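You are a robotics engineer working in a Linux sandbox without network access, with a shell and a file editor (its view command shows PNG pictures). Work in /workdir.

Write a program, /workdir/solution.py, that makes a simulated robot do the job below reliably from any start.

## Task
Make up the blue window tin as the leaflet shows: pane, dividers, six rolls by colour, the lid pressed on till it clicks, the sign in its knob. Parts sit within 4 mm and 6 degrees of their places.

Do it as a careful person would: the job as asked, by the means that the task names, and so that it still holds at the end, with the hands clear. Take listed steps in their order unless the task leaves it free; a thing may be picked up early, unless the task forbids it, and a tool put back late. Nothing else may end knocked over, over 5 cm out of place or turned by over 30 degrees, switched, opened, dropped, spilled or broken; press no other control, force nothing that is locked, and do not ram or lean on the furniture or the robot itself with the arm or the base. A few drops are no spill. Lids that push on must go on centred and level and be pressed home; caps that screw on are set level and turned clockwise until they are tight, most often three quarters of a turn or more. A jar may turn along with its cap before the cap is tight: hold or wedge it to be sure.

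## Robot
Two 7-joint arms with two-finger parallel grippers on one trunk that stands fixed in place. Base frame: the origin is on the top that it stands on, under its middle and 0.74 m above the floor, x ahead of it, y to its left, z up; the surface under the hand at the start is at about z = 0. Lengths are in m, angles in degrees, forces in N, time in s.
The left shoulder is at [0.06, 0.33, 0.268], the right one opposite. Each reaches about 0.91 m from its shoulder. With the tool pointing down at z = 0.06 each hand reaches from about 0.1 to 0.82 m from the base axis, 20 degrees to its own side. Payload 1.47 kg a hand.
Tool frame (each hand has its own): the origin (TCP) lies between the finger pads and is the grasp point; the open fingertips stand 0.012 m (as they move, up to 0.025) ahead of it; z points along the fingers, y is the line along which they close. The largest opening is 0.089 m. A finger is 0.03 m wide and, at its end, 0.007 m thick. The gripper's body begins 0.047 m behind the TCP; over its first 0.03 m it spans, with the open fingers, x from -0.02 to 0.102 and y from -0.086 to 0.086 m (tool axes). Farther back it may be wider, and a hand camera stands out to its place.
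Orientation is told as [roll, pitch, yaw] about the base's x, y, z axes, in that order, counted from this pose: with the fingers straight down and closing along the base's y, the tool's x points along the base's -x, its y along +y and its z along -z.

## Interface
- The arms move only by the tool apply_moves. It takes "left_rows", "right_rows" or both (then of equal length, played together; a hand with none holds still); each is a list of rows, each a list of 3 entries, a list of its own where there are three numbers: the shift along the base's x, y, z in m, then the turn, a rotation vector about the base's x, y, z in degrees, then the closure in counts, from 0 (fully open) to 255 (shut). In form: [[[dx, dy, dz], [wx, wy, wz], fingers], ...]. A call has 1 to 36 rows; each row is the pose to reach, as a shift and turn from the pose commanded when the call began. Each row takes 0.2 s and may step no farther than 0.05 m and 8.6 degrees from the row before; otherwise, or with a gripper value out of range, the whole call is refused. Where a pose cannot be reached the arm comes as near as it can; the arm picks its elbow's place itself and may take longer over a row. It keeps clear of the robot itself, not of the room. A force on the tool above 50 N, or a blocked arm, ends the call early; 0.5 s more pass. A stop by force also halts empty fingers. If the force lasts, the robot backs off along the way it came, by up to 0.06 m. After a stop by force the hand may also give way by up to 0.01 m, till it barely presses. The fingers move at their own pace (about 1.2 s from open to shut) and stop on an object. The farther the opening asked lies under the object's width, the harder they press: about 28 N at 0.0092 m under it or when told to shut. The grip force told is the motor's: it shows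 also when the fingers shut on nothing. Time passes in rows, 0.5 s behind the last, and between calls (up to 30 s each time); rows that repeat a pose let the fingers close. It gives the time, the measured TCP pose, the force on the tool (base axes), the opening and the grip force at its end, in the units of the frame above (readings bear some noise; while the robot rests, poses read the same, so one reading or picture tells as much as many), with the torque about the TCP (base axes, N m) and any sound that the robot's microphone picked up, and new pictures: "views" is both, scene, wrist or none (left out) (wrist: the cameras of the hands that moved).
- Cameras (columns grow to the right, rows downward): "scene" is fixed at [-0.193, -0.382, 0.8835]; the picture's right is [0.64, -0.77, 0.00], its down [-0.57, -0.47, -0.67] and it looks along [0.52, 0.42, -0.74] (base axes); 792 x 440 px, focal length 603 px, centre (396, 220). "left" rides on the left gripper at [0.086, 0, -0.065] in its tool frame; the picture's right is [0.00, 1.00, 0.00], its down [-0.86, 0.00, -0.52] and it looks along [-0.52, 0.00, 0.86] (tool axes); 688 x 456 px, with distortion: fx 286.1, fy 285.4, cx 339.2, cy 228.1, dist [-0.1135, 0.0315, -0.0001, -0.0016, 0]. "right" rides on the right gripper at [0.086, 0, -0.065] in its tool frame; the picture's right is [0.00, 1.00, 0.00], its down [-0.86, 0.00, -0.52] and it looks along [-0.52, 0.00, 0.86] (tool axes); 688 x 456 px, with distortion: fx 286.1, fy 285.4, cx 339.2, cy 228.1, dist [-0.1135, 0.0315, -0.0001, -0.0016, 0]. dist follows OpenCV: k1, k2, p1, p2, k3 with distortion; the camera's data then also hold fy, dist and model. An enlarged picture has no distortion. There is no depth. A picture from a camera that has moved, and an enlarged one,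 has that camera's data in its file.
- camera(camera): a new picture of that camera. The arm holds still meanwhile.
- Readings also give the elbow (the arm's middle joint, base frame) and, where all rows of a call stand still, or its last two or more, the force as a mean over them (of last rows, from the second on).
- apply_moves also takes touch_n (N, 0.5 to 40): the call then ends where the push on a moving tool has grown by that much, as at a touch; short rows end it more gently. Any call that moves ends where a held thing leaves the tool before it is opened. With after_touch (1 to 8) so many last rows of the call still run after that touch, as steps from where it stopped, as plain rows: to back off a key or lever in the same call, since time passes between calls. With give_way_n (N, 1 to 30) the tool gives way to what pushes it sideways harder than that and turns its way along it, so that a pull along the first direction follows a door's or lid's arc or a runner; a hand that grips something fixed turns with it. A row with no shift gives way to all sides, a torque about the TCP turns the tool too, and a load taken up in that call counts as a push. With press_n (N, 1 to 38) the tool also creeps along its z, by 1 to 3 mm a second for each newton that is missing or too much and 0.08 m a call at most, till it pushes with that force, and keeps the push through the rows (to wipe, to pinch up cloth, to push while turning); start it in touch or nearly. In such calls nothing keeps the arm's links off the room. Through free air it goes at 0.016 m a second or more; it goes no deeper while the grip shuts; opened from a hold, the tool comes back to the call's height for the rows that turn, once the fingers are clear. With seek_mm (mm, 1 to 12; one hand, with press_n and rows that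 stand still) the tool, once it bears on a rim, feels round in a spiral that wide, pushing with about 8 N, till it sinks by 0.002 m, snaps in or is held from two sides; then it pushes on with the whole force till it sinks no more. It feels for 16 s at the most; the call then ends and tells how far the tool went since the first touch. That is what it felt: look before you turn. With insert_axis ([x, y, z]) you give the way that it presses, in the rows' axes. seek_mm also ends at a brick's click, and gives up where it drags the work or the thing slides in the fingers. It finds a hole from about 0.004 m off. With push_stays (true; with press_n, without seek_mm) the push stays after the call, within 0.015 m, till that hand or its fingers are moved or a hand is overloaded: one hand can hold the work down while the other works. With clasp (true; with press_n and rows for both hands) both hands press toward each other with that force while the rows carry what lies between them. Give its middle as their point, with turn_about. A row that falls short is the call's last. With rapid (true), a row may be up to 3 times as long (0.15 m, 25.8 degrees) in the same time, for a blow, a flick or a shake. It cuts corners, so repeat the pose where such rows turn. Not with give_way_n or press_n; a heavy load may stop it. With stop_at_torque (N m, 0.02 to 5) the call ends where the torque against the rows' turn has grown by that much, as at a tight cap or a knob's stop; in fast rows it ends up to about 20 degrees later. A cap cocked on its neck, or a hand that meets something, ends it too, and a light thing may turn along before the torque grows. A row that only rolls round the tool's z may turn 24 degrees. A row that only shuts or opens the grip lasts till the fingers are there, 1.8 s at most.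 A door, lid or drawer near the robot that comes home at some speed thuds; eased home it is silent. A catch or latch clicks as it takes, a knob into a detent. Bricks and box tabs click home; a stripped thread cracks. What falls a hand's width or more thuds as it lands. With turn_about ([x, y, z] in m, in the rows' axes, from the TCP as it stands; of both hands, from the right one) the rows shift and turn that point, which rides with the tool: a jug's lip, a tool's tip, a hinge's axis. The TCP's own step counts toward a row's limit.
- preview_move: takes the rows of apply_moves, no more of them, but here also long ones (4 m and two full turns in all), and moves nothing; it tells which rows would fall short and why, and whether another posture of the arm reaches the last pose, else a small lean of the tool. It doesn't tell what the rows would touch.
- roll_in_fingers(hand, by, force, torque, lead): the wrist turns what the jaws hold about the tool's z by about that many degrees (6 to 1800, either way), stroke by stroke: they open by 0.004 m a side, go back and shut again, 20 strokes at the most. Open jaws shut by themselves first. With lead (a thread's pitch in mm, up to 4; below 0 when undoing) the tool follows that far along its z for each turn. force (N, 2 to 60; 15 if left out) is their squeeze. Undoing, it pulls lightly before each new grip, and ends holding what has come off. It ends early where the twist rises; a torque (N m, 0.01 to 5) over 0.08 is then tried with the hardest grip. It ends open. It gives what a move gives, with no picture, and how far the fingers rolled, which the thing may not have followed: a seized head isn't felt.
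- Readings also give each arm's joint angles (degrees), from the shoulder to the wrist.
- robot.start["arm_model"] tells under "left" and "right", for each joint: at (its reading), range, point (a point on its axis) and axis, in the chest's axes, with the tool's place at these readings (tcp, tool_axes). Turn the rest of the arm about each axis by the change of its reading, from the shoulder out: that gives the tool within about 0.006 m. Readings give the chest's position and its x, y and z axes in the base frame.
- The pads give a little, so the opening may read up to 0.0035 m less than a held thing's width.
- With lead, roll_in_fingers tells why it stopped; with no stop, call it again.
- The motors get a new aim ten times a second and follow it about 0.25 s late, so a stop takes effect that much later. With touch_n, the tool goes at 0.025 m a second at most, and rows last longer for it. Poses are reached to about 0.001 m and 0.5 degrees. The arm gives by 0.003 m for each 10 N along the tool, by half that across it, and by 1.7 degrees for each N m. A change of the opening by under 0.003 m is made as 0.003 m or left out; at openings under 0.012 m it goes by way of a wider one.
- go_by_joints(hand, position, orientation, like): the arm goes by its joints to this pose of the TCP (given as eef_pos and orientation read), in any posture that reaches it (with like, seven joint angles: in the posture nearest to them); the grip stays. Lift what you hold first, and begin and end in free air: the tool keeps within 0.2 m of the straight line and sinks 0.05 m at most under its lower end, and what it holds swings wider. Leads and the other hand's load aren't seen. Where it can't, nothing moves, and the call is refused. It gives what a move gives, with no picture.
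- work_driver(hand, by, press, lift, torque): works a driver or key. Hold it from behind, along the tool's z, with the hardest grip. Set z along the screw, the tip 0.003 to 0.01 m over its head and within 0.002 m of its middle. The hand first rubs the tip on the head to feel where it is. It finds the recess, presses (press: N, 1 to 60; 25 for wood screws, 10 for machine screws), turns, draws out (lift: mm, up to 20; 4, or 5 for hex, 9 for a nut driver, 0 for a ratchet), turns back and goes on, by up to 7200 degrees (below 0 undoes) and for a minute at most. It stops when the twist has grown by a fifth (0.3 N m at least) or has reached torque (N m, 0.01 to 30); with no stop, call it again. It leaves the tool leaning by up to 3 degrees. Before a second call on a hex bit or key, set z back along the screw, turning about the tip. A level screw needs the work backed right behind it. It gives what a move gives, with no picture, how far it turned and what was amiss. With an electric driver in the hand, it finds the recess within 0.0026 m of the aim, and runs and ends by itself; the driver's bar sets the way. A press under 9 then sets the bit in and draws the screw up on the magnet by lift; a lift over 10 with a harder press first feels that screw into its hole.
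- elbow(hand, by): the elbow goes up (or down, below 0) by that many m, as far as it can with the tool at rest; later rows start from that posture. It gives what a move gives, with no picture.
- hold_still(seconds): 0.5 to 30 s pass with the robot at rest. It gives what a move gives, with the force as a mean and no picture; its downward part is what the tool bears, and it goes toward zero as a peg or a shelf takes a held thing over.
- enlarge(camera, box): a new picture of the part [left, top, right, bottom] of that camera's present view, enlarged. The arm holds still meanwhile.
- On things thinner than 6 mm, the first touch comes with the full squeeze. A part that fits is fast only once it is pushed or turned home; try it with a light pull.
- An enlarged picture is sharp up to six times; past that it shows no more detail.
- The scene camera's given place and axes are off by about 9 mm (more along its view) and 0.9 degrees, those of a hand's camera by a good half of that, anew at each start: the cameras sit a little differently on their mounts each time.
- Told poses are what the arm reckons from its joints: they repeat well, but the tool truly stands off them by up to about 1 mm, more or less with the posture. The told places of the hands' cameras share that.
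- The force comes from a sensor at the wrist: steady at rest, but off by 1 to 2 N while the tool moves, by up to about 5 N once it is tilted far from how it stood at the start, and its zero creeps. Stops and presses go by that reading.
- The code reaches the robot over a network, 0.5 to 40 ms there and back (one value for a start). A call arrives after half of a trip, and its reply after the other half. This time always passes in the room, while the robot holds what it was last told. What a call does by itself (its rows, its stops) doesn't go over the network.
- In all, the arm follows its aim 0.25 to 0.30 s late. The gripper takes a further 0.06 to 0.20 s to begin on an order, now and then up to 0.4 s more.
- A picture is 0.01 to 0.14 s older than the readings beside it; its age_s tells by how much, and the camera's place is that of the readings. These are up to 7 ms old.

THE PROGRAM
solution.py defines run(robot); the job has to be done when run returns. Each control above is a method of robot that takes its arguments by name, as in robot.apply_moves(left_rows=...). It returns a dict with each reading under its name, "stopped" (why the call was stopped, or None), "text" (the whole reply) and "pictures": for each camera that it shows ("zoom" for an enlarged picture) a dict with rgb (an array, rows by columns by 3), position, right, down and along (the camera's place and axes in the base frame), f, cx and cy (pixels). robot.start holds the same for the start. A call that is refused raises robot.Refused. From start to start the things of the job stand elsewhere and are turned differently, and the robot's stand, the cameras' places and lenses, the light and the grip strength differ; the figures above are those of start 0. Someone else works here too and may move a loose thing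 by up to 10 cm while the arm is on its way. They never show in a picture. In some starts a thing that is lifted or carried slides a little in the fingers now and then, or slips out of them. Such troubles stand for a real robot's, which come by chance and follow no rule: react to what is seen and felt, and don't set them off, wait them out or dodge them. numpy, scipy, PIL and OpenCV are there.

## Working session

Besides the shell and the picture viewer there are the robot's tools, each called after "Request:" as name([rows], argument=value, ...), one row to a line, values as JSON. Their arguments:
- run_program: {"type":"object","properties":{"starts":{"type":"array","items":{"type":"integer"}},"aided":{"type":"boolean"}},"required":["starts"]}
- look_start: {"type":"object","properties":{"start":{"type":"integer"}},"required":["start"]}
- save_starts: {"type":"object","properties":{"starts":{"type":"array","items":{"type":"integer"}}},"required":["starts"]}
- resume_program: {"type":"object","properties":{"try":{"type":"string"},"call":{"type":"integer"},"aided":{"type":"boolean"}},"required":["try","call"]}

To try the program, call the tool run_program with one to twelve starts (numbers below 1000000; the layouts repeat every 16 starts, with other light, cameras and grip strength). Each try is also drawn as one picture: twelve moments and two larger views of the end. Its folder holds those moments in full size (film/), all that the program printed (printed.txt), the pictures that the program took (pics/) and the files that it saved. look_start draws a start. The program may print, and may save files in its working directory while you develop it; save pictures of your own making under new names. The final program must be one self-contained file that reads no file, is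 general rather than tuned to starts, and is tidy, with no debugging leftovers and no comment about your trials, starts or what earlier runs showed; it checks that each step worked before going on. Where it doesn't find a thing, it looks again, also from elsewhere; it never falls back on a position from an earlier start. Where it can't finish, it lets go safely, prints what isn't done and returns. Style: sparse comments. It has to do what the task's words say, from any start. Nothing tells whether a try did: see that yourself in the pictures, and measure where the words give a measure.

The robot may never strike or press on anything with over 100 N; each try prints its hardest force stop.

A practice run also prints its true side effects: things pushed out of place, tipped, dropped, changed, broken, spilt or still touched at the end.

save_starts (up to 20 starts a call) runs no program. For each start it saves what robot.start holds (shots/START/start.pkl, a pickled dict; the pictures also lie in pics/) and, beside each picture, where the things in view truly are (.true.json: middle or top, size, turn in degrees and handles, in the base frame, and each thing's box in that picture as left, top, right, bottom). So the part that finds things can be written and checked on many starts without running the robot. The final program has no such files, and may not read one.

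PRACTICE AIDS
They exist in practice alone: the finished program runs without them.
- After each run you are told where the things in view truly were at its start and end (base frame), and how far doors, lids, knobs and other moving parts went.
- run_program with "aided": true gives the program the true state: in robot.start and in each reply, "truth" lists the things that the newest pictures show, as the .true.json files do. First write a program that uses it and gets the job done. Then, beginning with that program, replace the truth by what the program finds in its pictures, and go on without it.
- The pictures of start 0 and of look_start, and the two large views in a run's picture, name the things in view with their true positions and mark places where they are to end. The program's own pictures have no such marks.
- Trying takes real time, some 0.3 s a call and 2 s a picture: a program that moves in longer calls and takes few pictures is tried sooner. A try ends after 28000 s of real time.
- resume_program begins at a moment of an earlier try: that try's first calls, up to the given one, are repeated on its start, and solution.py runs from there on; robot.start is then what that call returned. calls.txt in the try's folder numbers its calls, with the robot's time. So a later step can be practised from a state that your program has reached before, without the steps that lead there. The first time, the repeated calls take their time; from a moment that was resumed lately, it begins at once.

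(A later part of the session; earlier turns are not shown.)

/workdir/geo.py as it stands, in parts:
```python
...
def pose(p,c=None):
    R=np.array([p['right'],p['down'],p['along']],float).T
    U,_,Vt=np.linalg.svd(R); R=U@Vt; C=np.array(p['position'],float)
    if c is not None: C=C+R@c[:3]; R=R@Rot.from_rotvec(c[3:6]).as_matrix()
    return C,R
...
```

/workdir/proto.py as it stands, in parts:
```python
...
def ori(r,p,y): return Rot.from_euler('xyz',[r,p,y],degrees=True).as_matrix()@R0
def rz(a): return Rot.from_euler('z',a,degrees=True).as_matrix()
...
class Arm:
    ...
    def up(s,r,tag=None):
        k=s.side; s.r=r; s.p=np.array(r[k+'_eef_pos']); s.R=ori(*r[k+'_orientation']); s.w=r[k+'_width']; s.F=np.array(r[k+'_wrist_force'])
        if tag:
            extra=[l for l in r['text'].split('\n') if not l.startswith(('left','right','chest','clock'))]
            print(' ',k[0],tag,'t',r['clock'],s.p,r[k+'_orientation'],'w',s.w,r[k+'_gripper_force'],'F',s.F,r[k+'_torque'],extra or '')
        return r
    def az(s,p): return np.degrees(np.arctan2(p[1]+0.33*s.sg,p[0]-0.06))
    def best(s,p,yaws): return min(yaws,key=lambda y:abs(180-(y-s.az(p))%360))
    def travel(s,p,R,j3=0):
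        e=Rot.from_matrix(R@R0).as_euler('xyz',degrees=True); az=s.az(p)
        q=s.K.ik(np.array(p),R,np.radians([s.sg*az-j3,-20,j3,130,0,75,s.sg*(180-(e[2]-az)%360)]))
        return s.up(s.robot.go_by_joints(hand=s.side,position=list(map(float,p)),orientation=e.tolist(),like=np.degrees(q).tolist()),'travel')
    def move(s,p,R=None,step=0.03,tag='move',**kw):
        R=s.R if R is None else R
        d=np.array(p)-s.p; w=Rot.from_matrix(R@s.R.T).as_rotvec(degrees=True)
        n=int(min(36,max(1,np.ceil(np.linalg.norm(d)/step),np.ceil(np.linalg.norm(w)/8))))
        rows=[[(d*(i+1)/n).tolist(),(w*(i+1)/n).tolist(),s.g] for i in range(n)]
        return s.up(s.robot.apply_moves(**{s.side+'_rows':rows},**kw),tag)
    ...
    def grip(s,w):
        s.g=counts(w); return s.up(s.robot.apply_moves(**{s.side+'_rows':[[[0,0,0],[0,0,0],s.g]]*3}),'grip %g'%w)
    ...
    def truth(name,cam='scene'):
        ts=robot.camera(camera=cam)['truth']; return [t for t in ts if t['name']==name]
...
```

View /workdir/runs/009_start2/film.png

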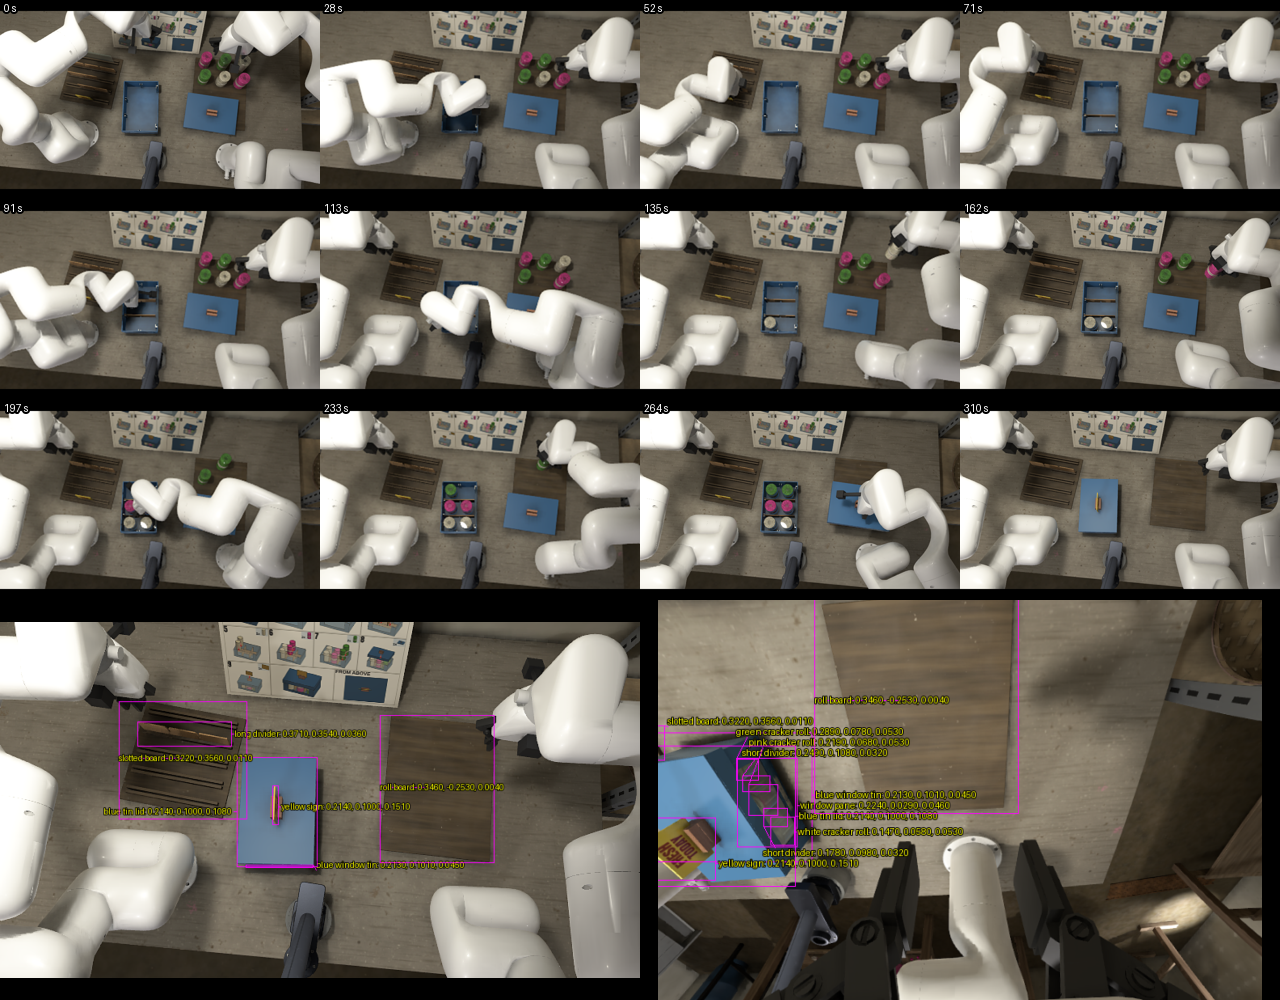

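```bash
cd /workdir; df -h . | tail -1
cat > dev.py <<'EOF'
import pickle, numpy as np
class Spy:
    """Counts calls and records each picture's camera data, hand poses and truth."""
    def __init__(s,robot):
        s._r,s.n,s.log,s.start,s.Refused,s.last,s.tag=robot,0,[],robot.start,robot.Refused,robot.start,''
    def __getattr__(s,name):
        f=getattr(s._r,name)
        def call(**kw):
            s.n+=1; r=f(**kw)
            if 'left_eef_pos' in r: s.last=r
            for k,p in r.get('pictures',{}).items():
                s.log.append(dict({a:b for a,b in p.items() if a!='rgb'},file='%03d_%s.png'%(s.n,k),side=kw.get('camera',k),tag=s.tag,truth=r.get('truth'),
                  state={a:b for a,b in s.last.items() if a.startswith(('left','right'))}))
            return r
        return call
    def save(s): pickle.dump(s.log,open('meta.pkl','wb'))
EOF
sed -n '1,/^def run/p' proto.py | head -n -1 > proto2.py; cat dev.py >> proto2.py
cat >> proto2.py <<'EOF'
CAM=np.array([0.086,0,-0.065]); AX=np.array([-0.518,0,0.8554])
def run(robot):
    robot=Spy(robot)
    try: job(robot)
    finally: robot.save()
def job(robot):
    L=Arm(robot,'left'); Rr=Arm(robot,'right'); known={}
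    def note(ts):
        for n in set(t['name'] for t in ts):
            new=[t for t in ts if t['name']==n]; old=known.get(n,[])
            known[n]=new+[o for o in old if all(np.linalg.norm(np.subtract(o['centre'],t['centre']))>0.15 for t in new)][:max(0,len(old)-len(new))]
    note(robot.start['truth'])
    def pic(a,tag,P=None,z=1):
        robot.tag=tag
        if P is None: r=robot.camera(camera=a.side)
        else:
            v=a.R.T@(np.array(P)-a.p)-CAM; x,y=v[1]/(v@AX),(v@[-0.8554,0,-0.518])/(v@AX); k=1-0.1135*(x*x+y*y)+0.0315*(x*x+y*y)**2
            w,h=344/z,228/z; u=min(max(339+286*x*k,w),688-w); v=min(max(228+286*y*k,h),456-h)
            r=robot.enlarge(camera=a.side,box=[int(u-w),int(v-h),int(u+w),int(v+h)])
        note(r.get('truth',[])); return r.get('truth',[])
    def near(ts,name,p):
        ts=[t for t in ts if t['name']==name]
        return min(ts,key=lambda t:np.linalg.norm(np.array(t['centre'])-p)) if ts else None
    def held(a,name,tag,z=1,at=0.03):
        t=near(pic(a,tag+' '+name,None if z==1 else a.p+a.R[:,2]*at,z),name,a.p)
        if t: print('  HELD',tag,name,(a.R.T@(np.array(t['centre'])-a.p)*1000).round(0),t['yaw'],t['tilt'],t['centre'],t['foot_top_z'])
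        return t
    def tin():
        t=known['blue window tin'][0]; Rz=rz(t['yaw']); return np.array(t['centre'])*[1,1,0]-Rz@[0,0.0015,0],Rz,t['yaw']
    def lookat(a,P,d,y):
        R=ori(0,0,y); a.travel(np.array(P)-R@AX*d-R@CAM,R)
    def park(a): a.travel([0.36,-0.3*a.sg,0.33],ori(0,0,180))
    def plate(name,c,at,turn,off,foot):
      for k in range(3):
        t=near(known[name],name,c); c=np.array(t['centre']); print('==',name,t['centre'],t['yaw'],t['tilt']); h=t['size'][2]
        if t['tilt']>10: return
        y=L.best(c,[t['yaw'],t['yaw']+180]); g=c+rz(y)@[off,0,0]+UP*(h/2+0.005)
        L.travel(g+UP*0.12,ori(0,0,y)); t=near(pic(L,'over '+name,c,2),name,c) or t
        if np.linalg.norm(t['centre']-c)>0.003: print('  MOVED',t); continue
        L.grip(0.022); L.move(g+UP*0.02,ori(0,0,y),tag=None)
        L.move(g,ori(0,0,y),touch_n=5); L.grip(0); robot.tag='gripped '+name
        L.move(g*[1,1,0]+UP*0.23,tag='lift'); held(L,name,'lifted')
        if L.w<0.001: print('  DROPPED'); L.move(g*[1,1,0]+UP*0.23); continue
        tc,Rz,ty=tin(); y=L.best(tc,[ty+turn,ty+turn+180]); g=tc+Rz@at+rz(y)@[off,0,0]+UP*(foot+h+0.005)
        L.travel(g*[1,1,0]+UP*0.24,ori(0,0,y))
        top=0.11 if foot<0.05 else foot+0.035
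        L.move(g+UP*(top-foot),ori(0,0,y)); t=held(L,name,'hover')
        if L.w<0.001: print('  DROPPED'); L.move(g*[1,1,0]+UP*0.26); c=np.array(t['centre']) if t else c; continue
        L.move(g-UP*0.003,ori(0,0,y),step=0.006,touch_n=6,tag='insert'); print('  short by',L.p[2]-g[2])
        L.grip(0.016); L.move(L.p*[1,1,0]+UP*0.24,tag=None); print('  PLACED',near(pic(L,'placed '+name),name,g)); return
    for a,vs in ((Rr,[(0.40,-0.33,100),(0.45,-0.2,180),(0.38,-0.18,270)]),(L,[(0.36,0.18,90),(0.45,0.2,180),(0.36,0.33,260)])):
        if a is Rr: park(L)
        for x,y,yaw in vs: a.travel([x,y,0.36],ori(0,0,yaw)); pic(a,'survey')
        tc,Rz,ty=tin(); az=a.az(tc)
        for dy,d in ((305,0.3),(220,0.36),(140,0.26),(60,0.33)): lookat(a,tc+UP*0.06,d,az+dy); pic(a,'tin',tc+UP*0.06,1.7)
        park(a)
    C=lambda n:[np.array(t['centre']) for t in known[n]]
    shorts=C('short divider'); rolls={c:C(c+' cracker roll') for c in ('white','pink','green')}
    plate('window pane',C('window pane')[0],[0,-0.0709,0],0,0,0.004)
    plate('long divider',C('long divider')[0],[0,0.0041,0],0,0,0.004)
    for c,x in zip(shorts,(-0.036,0.036)): plate('short divider',c,[x,0.0041,0],90,0.032,0.004)
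    park(L)
    def roll(name,c,cell):
      for k in range(4):
        t=near(known[name],name,c); c=np.array(t['centre']); print('==',name,t['centre'],t['yaw'],t['tilt']); a=Rr
        lying=t['tilt']>45
        y=a.best(c,[t['yaw']+90,t['yaw']+270]) if lying else 135; g=c+UP*(0.003 if lying else 0.045)
        a.travel(g*[1,1,0]+UP*0.22,ori(0,0,y)); t=near(pic(a,'over '+name,c,2),name,c) or t
        if np.linalg.norm(t['centre']-c)>0.003: print('  MOVED',t); continue
        a.grip(0.066); a.move(g+UP*0.05,ori(0,0,y),tag=None); a.move(g,touch_n=5); a.grip(0.04)
        a.move(g*[1,1,0]+UP*0.23,tag='lift'); t2=held(a,name,'lifted')
        if a.w<0.043: print('  DROPPED'); a.move(g*[1,1,0]+UP*0.23); continue
        if lying:
            H=np.array([0.35,0,0.3]); u=np.array([0,1,1])/2**.5
            R=ori(0,-45,90) if abs((y-t['yaw']-90+180)%360-180)<90 else ori(0,45,270)
            a.travel(H-R[:,2]*0.003,R); held(a,name,'offer')
            if a.w<0.043: print('  DROPPED'); park(a); continue
            a=L; a.grip(0.07); a.travel(H+u*0.15,ori(0,-45,270)); pic(a,'offer '+name)
            a.move(H+u*0.075); a.move(H+u*0.045,touch_n=5); a.grip(0.04); Rr.grip(0.07); Rr.move(Rr.p-R[:,2]*0.08); park(Rr); held(a,name,'taken')
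        tc,Rz,ty=tin(); y=a.best(tc,[ty,ty+180]); g=tc+Rz@[*cell,0.004+0.094]
        a.travel(g*[1,1,0]+UP*0.24,ori(0,0,y)); t=held(a,name,'hover')
        if a.w<0.043: print('  DROPPED'); c=np.array(t['centre']) if t else c; (a is L) and park(L); continue
        a.move(g+UP*0.11,ori(0,0,y),tag=None); a.move(g-UP*0.003,ori(0,0,y),step=0.006,touch_n=4,tag='insert'); print('  short by',a.p[2]-g[2])
        a.grip(0.055); a.move(a.p*[1,1,0]+UP*0.24,tag=None); t=near(pic(a,'placed '+name),name,g); tc,Rz,ty=tin()
        if t: print('  PLACED',(Rz.T@(t['centre']-tc)*1000).round(0),t['tilt'],tc,ty)
        if a is L: park(L)
        return
    for col,x in (('white',-0.072),('pink',0),('green',0.072)):
        for c,yy in zip(rolls[col],(0.039,-0.032)): roll(col+' cracker roll',c,(x,yy))
    name='blue tin lid'
    for k in range(3):
        t=known[name][0]; print('== lid',t); c=np.array(t['centre']); y=Rr.best(c,[t['yaw'],t['yaw']+180])
        Rr.travel(c+UP*0.18,ori(0,0,y)); t=near(pic(Rr,'over lid'),name,c) or t
        if np.linalg.norm(t['centre']-c)>0.003: print('  MOVED',t); continue
        g=c+UP*0.029
        Rr.grip(0.045); Rr.move(g+UP*0.04,ori(0,0,y)); Rr.move(g,touch_n=5); Rr.grip(0); Rr.move(g*[1,1,0]+UP*0.2,tag='lift'); held(Rr,name,'lifted')
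        if Rr.w<0.01: print('  DROPPED'); continue
        c,Rz,ty=tin(); y=Rr.best(c,[ty,ty+180]); g=c+UP*0.137
        Rr.travel(g*[1,1,0]+UP*0.2,ori(0,0,y)); held(Rr,name,'hover')
        if Rr.w<0.01: print('  DROPPED'); continue
        Rr.move(g+UP*0.035,ori(0,0,y)); Rr.move(g-UP*0.01,ori(0,0,y),step=0.003,touch_n=4,tag='lid')
        for f in (25,38):
            Rr.up(robot.apply_moves(right_rows=[[[0,0,0],[0,0,0],Rr.g]]*8,press_n=f),'press %d'%f)
        Rr.grip(0.045); Rr.move(Rr.p*[1,1,0]+UP*0.25,tag=None); print('  PLACED',near(pic(Rr,'placed lid'),name,g)); break
    park(Rr)
    plate('yellow sign',C('yellow sign')[0],[0,0,0],0,0,0.1235)
    park(L)
EOF
cp proto2.py solution.py
```

```text
/dev/vda        252G  1.6G   80G   2% /
```

Request:
run_program(starts=[0,7,12], aided=true)

```text
start 0: the program crashed; ended at 15 s after 10 calls; force stops 0; side effects: none; picture: runs/010_start0/film.png
truly, at the start (base frame, m): blue window tin middle [0.314, 0.148, 0.045], turned 152.0 degrees; window pane middle [0.493, 0.438, 0.05], turned -92.0 degrees; long divider middle [0.443, 0.44, 0.036], turned -92.0 degrees; short divider middle [0.342, 0.415, 0.036], turned -92.0 degrees; short divider middle [0.394, 0.473, 0.036], turned -92.0 degrees; yellow sign middle [0.293, 0.447, 0.036], turned -92.0 degrees; white cracker roll middle [0.386, -0.199, 0.057], turned 97.0 degrees; white cracker roll middle [0.458, -0.265, 0.057], turned 120.0 degrees; pink cracker roll middle [0.356, -0.355, 0.025], turned 174.0 degrees; pink cracker roll middle [0.471, -0.074, 0.057], turned -126.0 degrees; green cracker roll middle [0.379, -0.058, 0.057], turned 79.0 degrees; green cracker roll middle [0.462, -0.158, 0.057], turned -86.0 degrees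; blue tin lid middle [0.209, -0.136, 0.038], turned 88.0 degrees; roll board middle [0.329, -0.145, 0.004], turned -96.0 degrees; cracker tin leaflet middle [0.628, 0.136, 0.133], turned -96.0 degrees; slotted board middle [0.393, 0.443, 0.011], turned -92.0 degrees
truly, at the end (base frame, m): blue window tin middle [0.314, 0.148, 0.045], turned 152.0 degrees; window pane middle [0.493, 0.438, 0.05], turned -92.0 degrees; long divider middle [0.443, 0.44, 0.036], turned -92.0 degrees; short divider middle [0.342, 0.415, 0.036], turned -92.0 degrees; short divider middle [0.394, 0.473, 0.036], turned -92.0 degrees; yellow sign middle [0.293, 0.447, 0.036], turned -92.0 degrees; white cracker roll middle [0.386, -0.199, 0.057], turned 97.0 degrees; white cracker roll middle [0.458, -0.265, 0.057], turned 120.0 degrees; pink cracker roll middle [0.356, -0.355, 0.025], turned 174.0 degrees; pink cracker roll middle [0.471, -0.074, 0.057], turned -126.0 degrees; green cracker roll middle [0.379, -0.058, 0.057], turned 79.0 degrees; green cracker roll middle [0.462, -0.158, 0.057], turned -86.0 degrees; blue tin lid middle [0.209, -0.136, 0.038], turned 88.0 degrees; slotted board middle [0.393, 0.443, 0.011], turned -92.0 degrees; roll board middle [0.329, -0.145, 0.004], turned -96.0 degrees; cracker tin leaflet middle [0.628, 0.136, 0.133], turned -96.0 degrees
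  l travel t 3.7 [0.3597 0.2996 0.3298] [-0.1, 0.1, -180.0] w 0.0888 0.1 F [-0.1  0.   0.1] [0.01, -0.02, 0.0] 
  r travel t 8.7 [ 0.3999 -0.3304  0.3599] [-0.2, -0.2, 100.1] w 0.0888 0.1 F [ 0.  -0.1 -0.3] [0.01, 0.01, -0.01] 
  r travel t 10.6 [ 0.4492 -0.1994  0.3594] [0.1, -0.1, -179.7] w 0.0888 0.1 F [-0.3 -0.2 -0.3] [0.02, -0.05, -0.01] 
  r travel t 13.0 [ 0.38   -0.1799  0.3598] [0.2, -0.1, -90.0] w 0.0888 0.1 F [ 0.   0.1 -0.5] [-0.01, -0.01, -0.01] 
  r travel t 14.8 [0.2457 0.1415 0.2509] [-0.1, 0.1, 6.9] w 0.0888 0.2 F [-0.2 -0.1 -0.6] [0.01, -0.03, -0.02] 
Traceback (most recent call last):
  File "solution.py", line 74, in run
    try: job(robot)
         ~~~^^^^^^^
  File "solution.py", line 125, in job
    for dy,d in ((305,0.3),(220,0.36),(140,0.26),(60,0.33)): lookat(a,tc+UP*0.06,d,az+dy); pic(a,'tin',tc+UP*0.06,1.7)
                                                             ~~~~~~^^^^^^^^^^^^^^^^^^^^^^
  File "solution.py", line 101, in lookat
    R=ori(0,0,y); a.travel(np.array(P)-R@AX*d-R@CAM,R)
                  ~~~~~~~~^^^^^^^^^^^^^^^^^^^^^^^^^^^^
  File "solution.py", line 41, in travel
    return s.up(s.robot.go_by_joints(hand=s.side,position=list(map(float,p)),orientation=e.tolist(),like=np.degrees(q).tolist()),'travel')
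                ~~~~~~~~~~~~~~~~~~~~^^^^^^^^^^^^^^^^^^^^^^^^^^^^^^^^^^^^^^^^^^^^^^^^^^^^^^^^^^^^^^^^^^^^^^^^^^^^^^^^^^^^^^^^^^^^
  File "solution.py", line 63, in call
    s.n+=1; r=f(**kw)
              ~^^^^^^
Refused: it found no way there; nothing moved

start 7: the program crashed; ended at 16 s after 10 calls; force stops 0; side effects: none; picture: runs/010_start7/film.png
truly, at the start (base frame, m): blue window tin middle [0.28, 0.164, 0.045], turned 166.0 degrees; window pane middle [0.462, 0.511, 0.05], turned -79.0 degrees; long divider middle [0.413, 0.502, 0.036], turned -79.0 degrees; short divider middle [0.321, 0.453, 0.036], turned -79.0 degrees; short divider middle [0.358, 0.522, 0.036], turned -79.0 degrees; yellow sign middle [0.266, 0.474, 0.036], turned -79.0 degrees; white cracker roll middle [0.386, -0.108, 0.057], turned -82.0 degrees; white cracker roll middle [0.464, -0.196, 0.057], turned -42.0 degrees; pink cracker roll middle [0.39, -0.315, 0.025], turned -174.0 degrees; pink cracker roll middle [0.471, -0.027, 0.057], turned -122.0 degrees; green cracker roll middle [0.39, -0.023, 0.057], turned -122.0 degrees; green cracker roll middle [0.468, -0.111, 0.057], turned -82.0 degrees; blue tin lid middle [0.213, -0.113, 0.038], turned -113.0 degrees; roll board middle [0.334, -0.106, 0.004], turned -92.0 degrees; cracker tin leaflet middle [0.617, 0.192, 0.133], turned -92.0 degrees; slotted board middle [0.364, 0.492, 0.011], turned -79.0 degrees
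truly, at the end (base frame, m): blue window tin middle [0.28, 0.164, 0.045], turned 166.0 degrees; window pane middle [0.462, 0.511, 0.05], turned -79.0 degrees; long divider middle [0.413, 0.502, 0.036], turned -79.0 degrees; short divider middle [0.321, 0.453, 0.036], turned -79.0 degrees; short divider middle [0.358, 0.522, 0.036], turned -79.0 degrees; yellow sign middle [0.266, 0.474, 0.036], turned -79.0 degrees; white cracker roll middle [0.386, -0.108, 0.057], turned -82.0 degrees; white cracker roll middle [0.464, -0.196, 0.057], turned -42.0 degrees; pink cracker roll middle [0.39, -0.315, 0.025], turned -174.0 degrees; pink cracker roll middle [0.471, -0.027, 0.057], turned -122.0 degrees; green cracker roll middle [0.39, -0.023, 0.057], turned -122.0 degrees; green cracker roll middle [0.468, -0.111, 0.057], turned -82.0 degrees; blue tin lid middle [0.213, -0.113, 0.038], turned -113.0 degrees; cracker tin leaflet middle [0.617, 0.192, 0.133], turned -92.0 degrees; slotted board middle [0.364, 0.492, 0.011], turned -79.0 degrees; roll board middle [0.334, -0.106, 0.004], turned -92.0 degrees
  l travel t 4.0 [0.3595 0.2995 0.3303] [-0.1, 0.2, -179.8] w 0.0888 0.1 F [-0.2  0.5  0. ] [-0.08, -0.02, 0.01] 
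  r travel t 9.1 [ 0.4003 -0.3297  0.3596] [-0.2, 0.0, 100.3] w 0.0888 0.2 F [0.4 0.6 0. ] [-0.09, 0.06, 0.0] 
  r travel t 11.2 [ 0.45   -0.1996  0.3596] [-0.1, -0.1, -179.8] w 0.0888 0.1 F [0.1 0.5 0.1] [-0.08, 0.02, 0.0] 
  r travel t 13.7 [ 0.3798 -0.1805  0.3601] [0.1, 0.1, -89.9] w 0.0888 0.0 F [0.5 0.2 0.3] [-0.02, 0.07, 0.0] 
  r travel t 15.7 [0.212  0.1525 0.2514] [0.0, 0.2, 11.2] w 0.0888 0.0 F [0.5 0.4 0.1] [-0.06, 0.06, 0.01] 
Traceback (most recent call last):
  File "solution.py", line 74, in run
    try: job(robot)
         ~~~^^^^^^^
  File "solution.py", line 125, in job
    for dy,d in ((305,0.3),(220,0.36),(140,0.26),(60,0.33)): lookat(a,tc+UP*0.06,d,az+dy); pic(a,'tin',tc+UP*0.06,1.7)
                                                             ~~~~~~^^^^^^^^^^^^^^^^^^^^^^
  File "solution.py", line 101, in lookat
    R=ori(0,0,y); a.travel(np.array(P)-R@AX*d-R@CAM,R)
                  ~~~~~~~~^^^^^^^^^^^^^^^^^^^^^^^^^^^^
  File "solution.py", line 41, in travel
    return s.up(s.robot.go_by_joints(hand=s.side,position=list(map(float,p)),orientation=e.tolist(),like=np.degrees(q).tolist()),'travel')
                ~~~~~~~~~~~~~~~~~~~~^^^^^^^^^^^^^^^^^^^^^^^^^^^^^^^^^^^^^^^^^^^^^^^^^^^^^^^^^^^^^^^^^^^^^^^^^^^^^^^^^^^^^^^^^^^^
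  File "solution.py", line 63, in call
    s.n+=1; r=f(**kw)
              ~^^^^^^
Refused: it found no way there; nothing moved

start 12: the program ran to its end; ended at 364 s after 242 calls; force stops 0; side effects: none; picture: runs/010_start12/film.png
truly, at the start (base frame, m): blue window tin middle [0.273, 0.016, 0.045], turned 166.0 degrees; window pane middle [0.413, 0.335, 0.05], turned -86.0 degrees; long divider middle [0.363, 0.332, 0.036], turned -86.0 degrees; short divider middle [0.265, 0.296, 0.036], turned -86.0 degrees; short divider middle [0.311, 0.359, 0.036], turned -86.0 degrees; yellow sign middle [0.213, 0.322, 0.036], turned -86.0 degrees; white cracker roll middle [0.403, -0.309, 0.057], turned -168.0 degrees; white cracker roll middle [0.524, -0.447, 0.025], turned 2.0 degrees; pink cracker roll middle [0.431, -0.476, 0.025], turned -2.0 degrees; pink cracker roll middle [0.491, -0.141, 0.057], turned 100.0 degrees; green cracker roll middle [0.413, -0.198, 0.057], turned -137.0 degrees; green cracker roll middle [0.522, -0.221, 0.057], turned 59.0 degrees; blue tin lid middle [0.239, -0.245, 0.036], turned 104.0 degrees; roll board middle [0.37, -0.266, 0.004], turned -84.0 degrees; cracker tin leaflet middle [0.605, 0.071, 0.133], turned -84.0 degrees; slotted board middle [0.313, 0.329, 0.011], turned -86.0 degrees
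truly, at the end (base frame, m): blue window tin middle [0.273, 0.015, 0.045], turned 166.0 degrees; yellow sign middle [0.273, 0.017, 0.151], turned -14.0 degrees; blue tin lid middle [0.273, 0.017, 0.108], turned -14.0 degrees; slotted board middle [0.312, 0.329, 0.011], turned -86.0 degrees; roll board middle [0.37, -0.266, 0.004], turned -84.0 degrees; cracker tin leaflet middle [0.605, 0.071, 0.133], turned -84.0 degrees
0.01] ["stopped in row 15 (right hand): the force on the tool changed by as much as was asked; the commanded pose now lies on the row's line, as far along as the tool got"]
  r press 25 t 333.9 [0.2732 0.0166 0.1352] [-0.2, 0.3, 166.1] w 0.0239 27.9 F [-4.2 -9.  23.5] [-0.25, 0.14, 0.08] 
  r press 38 t 336.1 [0.2739 0.018  0.134 ] [-0.3, 0.2, 166.1] w 0.0239 28.2 F [ -5.9 -10.3  36.2] [-0.47, 0.28, 0.0] ['heard: snap']
  r grip 0.045 t 339.0 [0.2731 0.0166 0.1338] [-0.2, 0.1, 166.1] w 0.0443 0.0 F [ 0.3  0.  -0.3] [0.0, 0.04, -0.01] 
  PLACED {'name': 'blue tin lid', 'centre': [0.273, 0.017, 0.108], 'size': [0.23, 0.16, 0.059], 'yaw': -14.0, 'tilt': 0, 'foot_top_z': [0.078, 0.137]}
  r travel t 342.4 [ 0.3602 -0.3002  0.3304] [-0.2, 0.0, 180.0] w 0.0443 0.1 F [ 0.3  0.3 -0.2] [-0.04, 0.04, -0.01] 
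== yellow sign [0.212, 0.322, 0.036] -86.0 0
  l travel t 344.8 [0.2125 0.3215 0.1883] [0.0, 0.1, 93.9] w 0.0552 0.0 F [ 0.1 -0.2 -0.3] [0.03, 0.02, 0.0] 
  l grip 0.022 t 347.3 [0.2117 0.3223 0.1881] [-0.1, 0.1, 94.0] w 0.022 0.1 F [ 0.2 -0.3 -0.2] [0.05, 0.02, 0.0] 
  l move t 350.4 [0.2137 0.3218 0.0796] [0.2, 0.0, 94.1] w 0.022 0.0 F [ 0.1 -0.3 -0.2] [0.04, 0.02, -0.01] 
  l grip 0 t 352.9 [0.2135 0.3218 0.0794] [0.3, 0.0, 94.0] w 0.0031 24.7 F [-1.  -0.3 -0.2] [0.02, 0.06, -0.04] 
  l lift t 354.6 [0.2124 0.3207 0.2308] [0.2, 0.0, 94.0] w 0.0028 25.2 F [ 0.2 -0.4 -0.4] [0.06, 0.02, -0.01] 
  HELD lifted yellow sign [-0.  0. 44.] -86.0 1 [0.212, 0.321, 0.187] [0.159, 0.214]
  l travel t 356.9 [0.2733 0.016  0.24  ] [0.0, 0.2, 166.1] w 0.0028 24.6 F [ 0.  -0.3 -0.3] [0.05, 0.01, -0.01] 
  l move t 357.6 [0.2737 0.0174 0.2193] [0.0, 0.2, 166.1] w 0.0028 25.5 F [ 0.2 -0.1 -0.2] [0.02, 0.04, -0.01] 
  HELD hover yellow sign [-1.  1. 44.] -14.0 0 [0.273, 0.017, 0.175] [0.148, 0.203]
  l insert t 359.5 [0.2732 0.0157 0.1945] [0.1, -0.4, 166.1] w 0.0028 25.3 F [ 0.  -0.1  0.5] [0.06, 0.04, -0.01] ["stopped in row 6 (left hand): the force on the tool changed by as much as was asked; the commanded pose now lies on the row's line, as far along as the tool got"]
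  short by 0.01100000000000001
  l grip 0.016 t 361.1 [0.2732 0.0157 0.1945] [0.1, -0.4, 166.1] w 0.0161 0.1 F [ 0.2 -0.2 -0.2] [0.03, 0.02, -0.01] 
  PLACED {'name': 'yellow sign', 'centre': [0.273, 0.017, 0.151], 'size': [0.07, 0.003, 0.055], 'yaw': -14.0, 'tilt': 0, 'foot_top_z': [0.123, 0.178]}
  l travel t 364.4 [0.3601 0.2991 0.3301] [0.1, -0.1, 179.8] w 0.0161 0.0 F [ 0.  -0.3 -0.2] [0.04, 0.01, -0.01]
```

```bash
cd /workdir; for d in $(ls -d runs/* | tail -3); do echo $d; grep -E '^==|HELD|MOVED|DROPPED|stopped|heard|Error|short by' $d/printed.txt | grep -v 'insert.*force on the tool changed' | sed -E 's/ cracker roll//; s/\[[-0-9. ]+\] \[[-0-9., ]+\] w .*\["/ "/' | cut -c1-130; done | head -230
```

```text
runs/010_start0
runs/010_start12
== window pane [0.413, 0.335, 0.05] -86.0 0
  HELD lifted window pane [-0.  1. 46.] -86.0 0 [0.412, 0.335, 0.184] [0.142, 0.226]
  HELD hover window pane [-1. -0. 46.] -14.0 0 [0.29, 0.087, 0.153] [0.11, 0.195]
  short by -0.0006000000000000172
== long divider [0.363, 0.332, 0.036] -86.0 0
  HELD lifted long divider [ 0. -0. 34.] -86.0 0 [0.363, 0.332, 0.196] [0.168, 0.224]
  HELD hover long divider [-1. -0. 34.] -14.0 0 [0.272, 0.013, 0.137] [0.109, 0.165]
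  short by 0.0002999999999999947
== short divider [0.265, 0.296, 0.036] -86.0 0
  HELD lifted short divider [33. -0. 33.] -86.0 0 [0.265, 0.295, 0.197] [0.169, 0.225]
  HELD hover short divider [32.  1. 33.] -104.0 0 [0.307, 0.003, 0.139] [0.11, 0.167]
  short by -0.00020000000000000573
== short divider [0.31, 0.359, 0.036] -86.0 0
  HELD lifted short divider [31. -1. 37.] -86.0 3 [0.31, 0.358, 0.194] [0.163, 0.226]
  HELD hover short divider [31.  0. 36.] 76.0 3 [0.237, 0.023, 0.134] [0.102, 0.166]
  short by 0.006099999999999994
== white [0.403, -0.309, 0.057] -168.0 0
  HELD lifted white [-0. -1. 45.] -168.0 0 [0.403, -0.309, 0.185] [0.136, 0.234]
  HELD hover white [-1. -0. 45.] -138.0 0 [0.334, -0.04, 0.195] [0.145, 0.244]
  short by 0.007099999999999995
== white [0.524, -0.447, 0.025] 2.0 90
  HELD lifted white [-0.  0.  3.] 2.0 90 [0.523, -0.446, 0.227] [0.192, 0.262]
  HELD offer white [-1.  1.  3.] 25.0 134 [0.35, 0.001, 0.3] [0.241, 0.359]
  HELD taken white [ 1. -0. 45.] 25.0 135 [0.35, 0.001, 0.3] [0.241, 0.359]
  HELD hover white [-0. -0. 45.] -71.0 180 [0.35, 0.026, 0.195] [0.146, 0.245]
  short by 0.0023999999999999994
== pink [0.431, -0.476, 0.025] -2.0 90
  HELD lifted pink [-1. -1.  3.] -2.0 90 [0.431, -0.475, 0.228] [0.193, 0.263]
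  HELD offer pink [1. 1. 8.] 47.0 135 [0.349, 0.003, 0.295] [0.236, 0.354]
  HELD taken pink [ 4. -1. 48.] 47.0 135 [0.349, 0.002, 0.295] [0.235, 0.354]
  HELD hover pink [ 5. -0. 51.] -48.0 178 [0.269, -0.024, 0.189] [0.139, 0.239]
  short by 0.0076999999999999985
== pink [0.491, -0.141, 0.057] 100.0 0
  HELD lifted pink [ 0. -0. 44.] 100.0 0 [0.491, -0.141, 0.186] [0.137, 0.235]
  HELD hover pink [ 0. -0. 45.] 131.0 0 [0.282, 0.046, 0.195] [0.146, 0.244]
  short by -0.0003999999999999976
== green [0.413, -0.198, 0.057] -137.0 0
  HELD lifted green [-1. -1. 45.] -137.0 0 [0.412, -0.197, 0.184] [0.135, 0.233]
  HELD hover green [-1.  0. 45.] -106.0 0 [0.194, -0.003, 0.195] [0.146, 0.244]
  short by 0.007300000000000001
== green [0.522, -0.221, 0.057] 59.0 0
  HELD lifted green [ 0. -0. 44.] 58.0 0 [0.522, -0.222, 0.186] [0.136, 0.235]
  HELD hover green [ 0. -0. 44.] 91.0 0 [0.21, 0.063, 0.196] [0.146, 0.245]
  short by 0.005199999999999996
== lid {'name': 'blue tin lid', 'centre': [0.239, -0.245, 0.036], 'size': [0.23, 0.16, 0.059], 'yaw': 104.0, 'tilt': 3, 'foot_top_
  HELD lifted blue tin lid [-0.  1. 27.] 104.0 1 [0.238, -0.246, 0.171] [0.139, 0.202]
  HELD hover blue tin lid [-0. -0. 28.] -14.0 1 [0.272, 0.016, 0.172] [0.14, 0.203]
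  r lid t 331.8  "stopped in row 15 (right hand): the force on the tool changed by as much as was asked; the commanded pose now li
  r press 38 t 336.1 [0.2739 0.018  0.134 ] [-0.3, 0.2, 166.1] w 0.0239 28.2 F [ -5.9 -10.3  36.2] [-0.47, 0.28, 0.0] ['heard: sna
== yellow sign [0.212, 0.322, 0.036] -86.0 0
  HELD lifted yellow sign [-0.  0. 44.] -86.0 1 [0.212, 0.321, 0.187] [0.159, 0.214]
  HELD hover yellow sign [-1.  1. 44.] -14.0 0 [0.273, 0.017, 0.175] [0.148, 0.203]
  short by 0.01100000000000001
runs/010_start7
```

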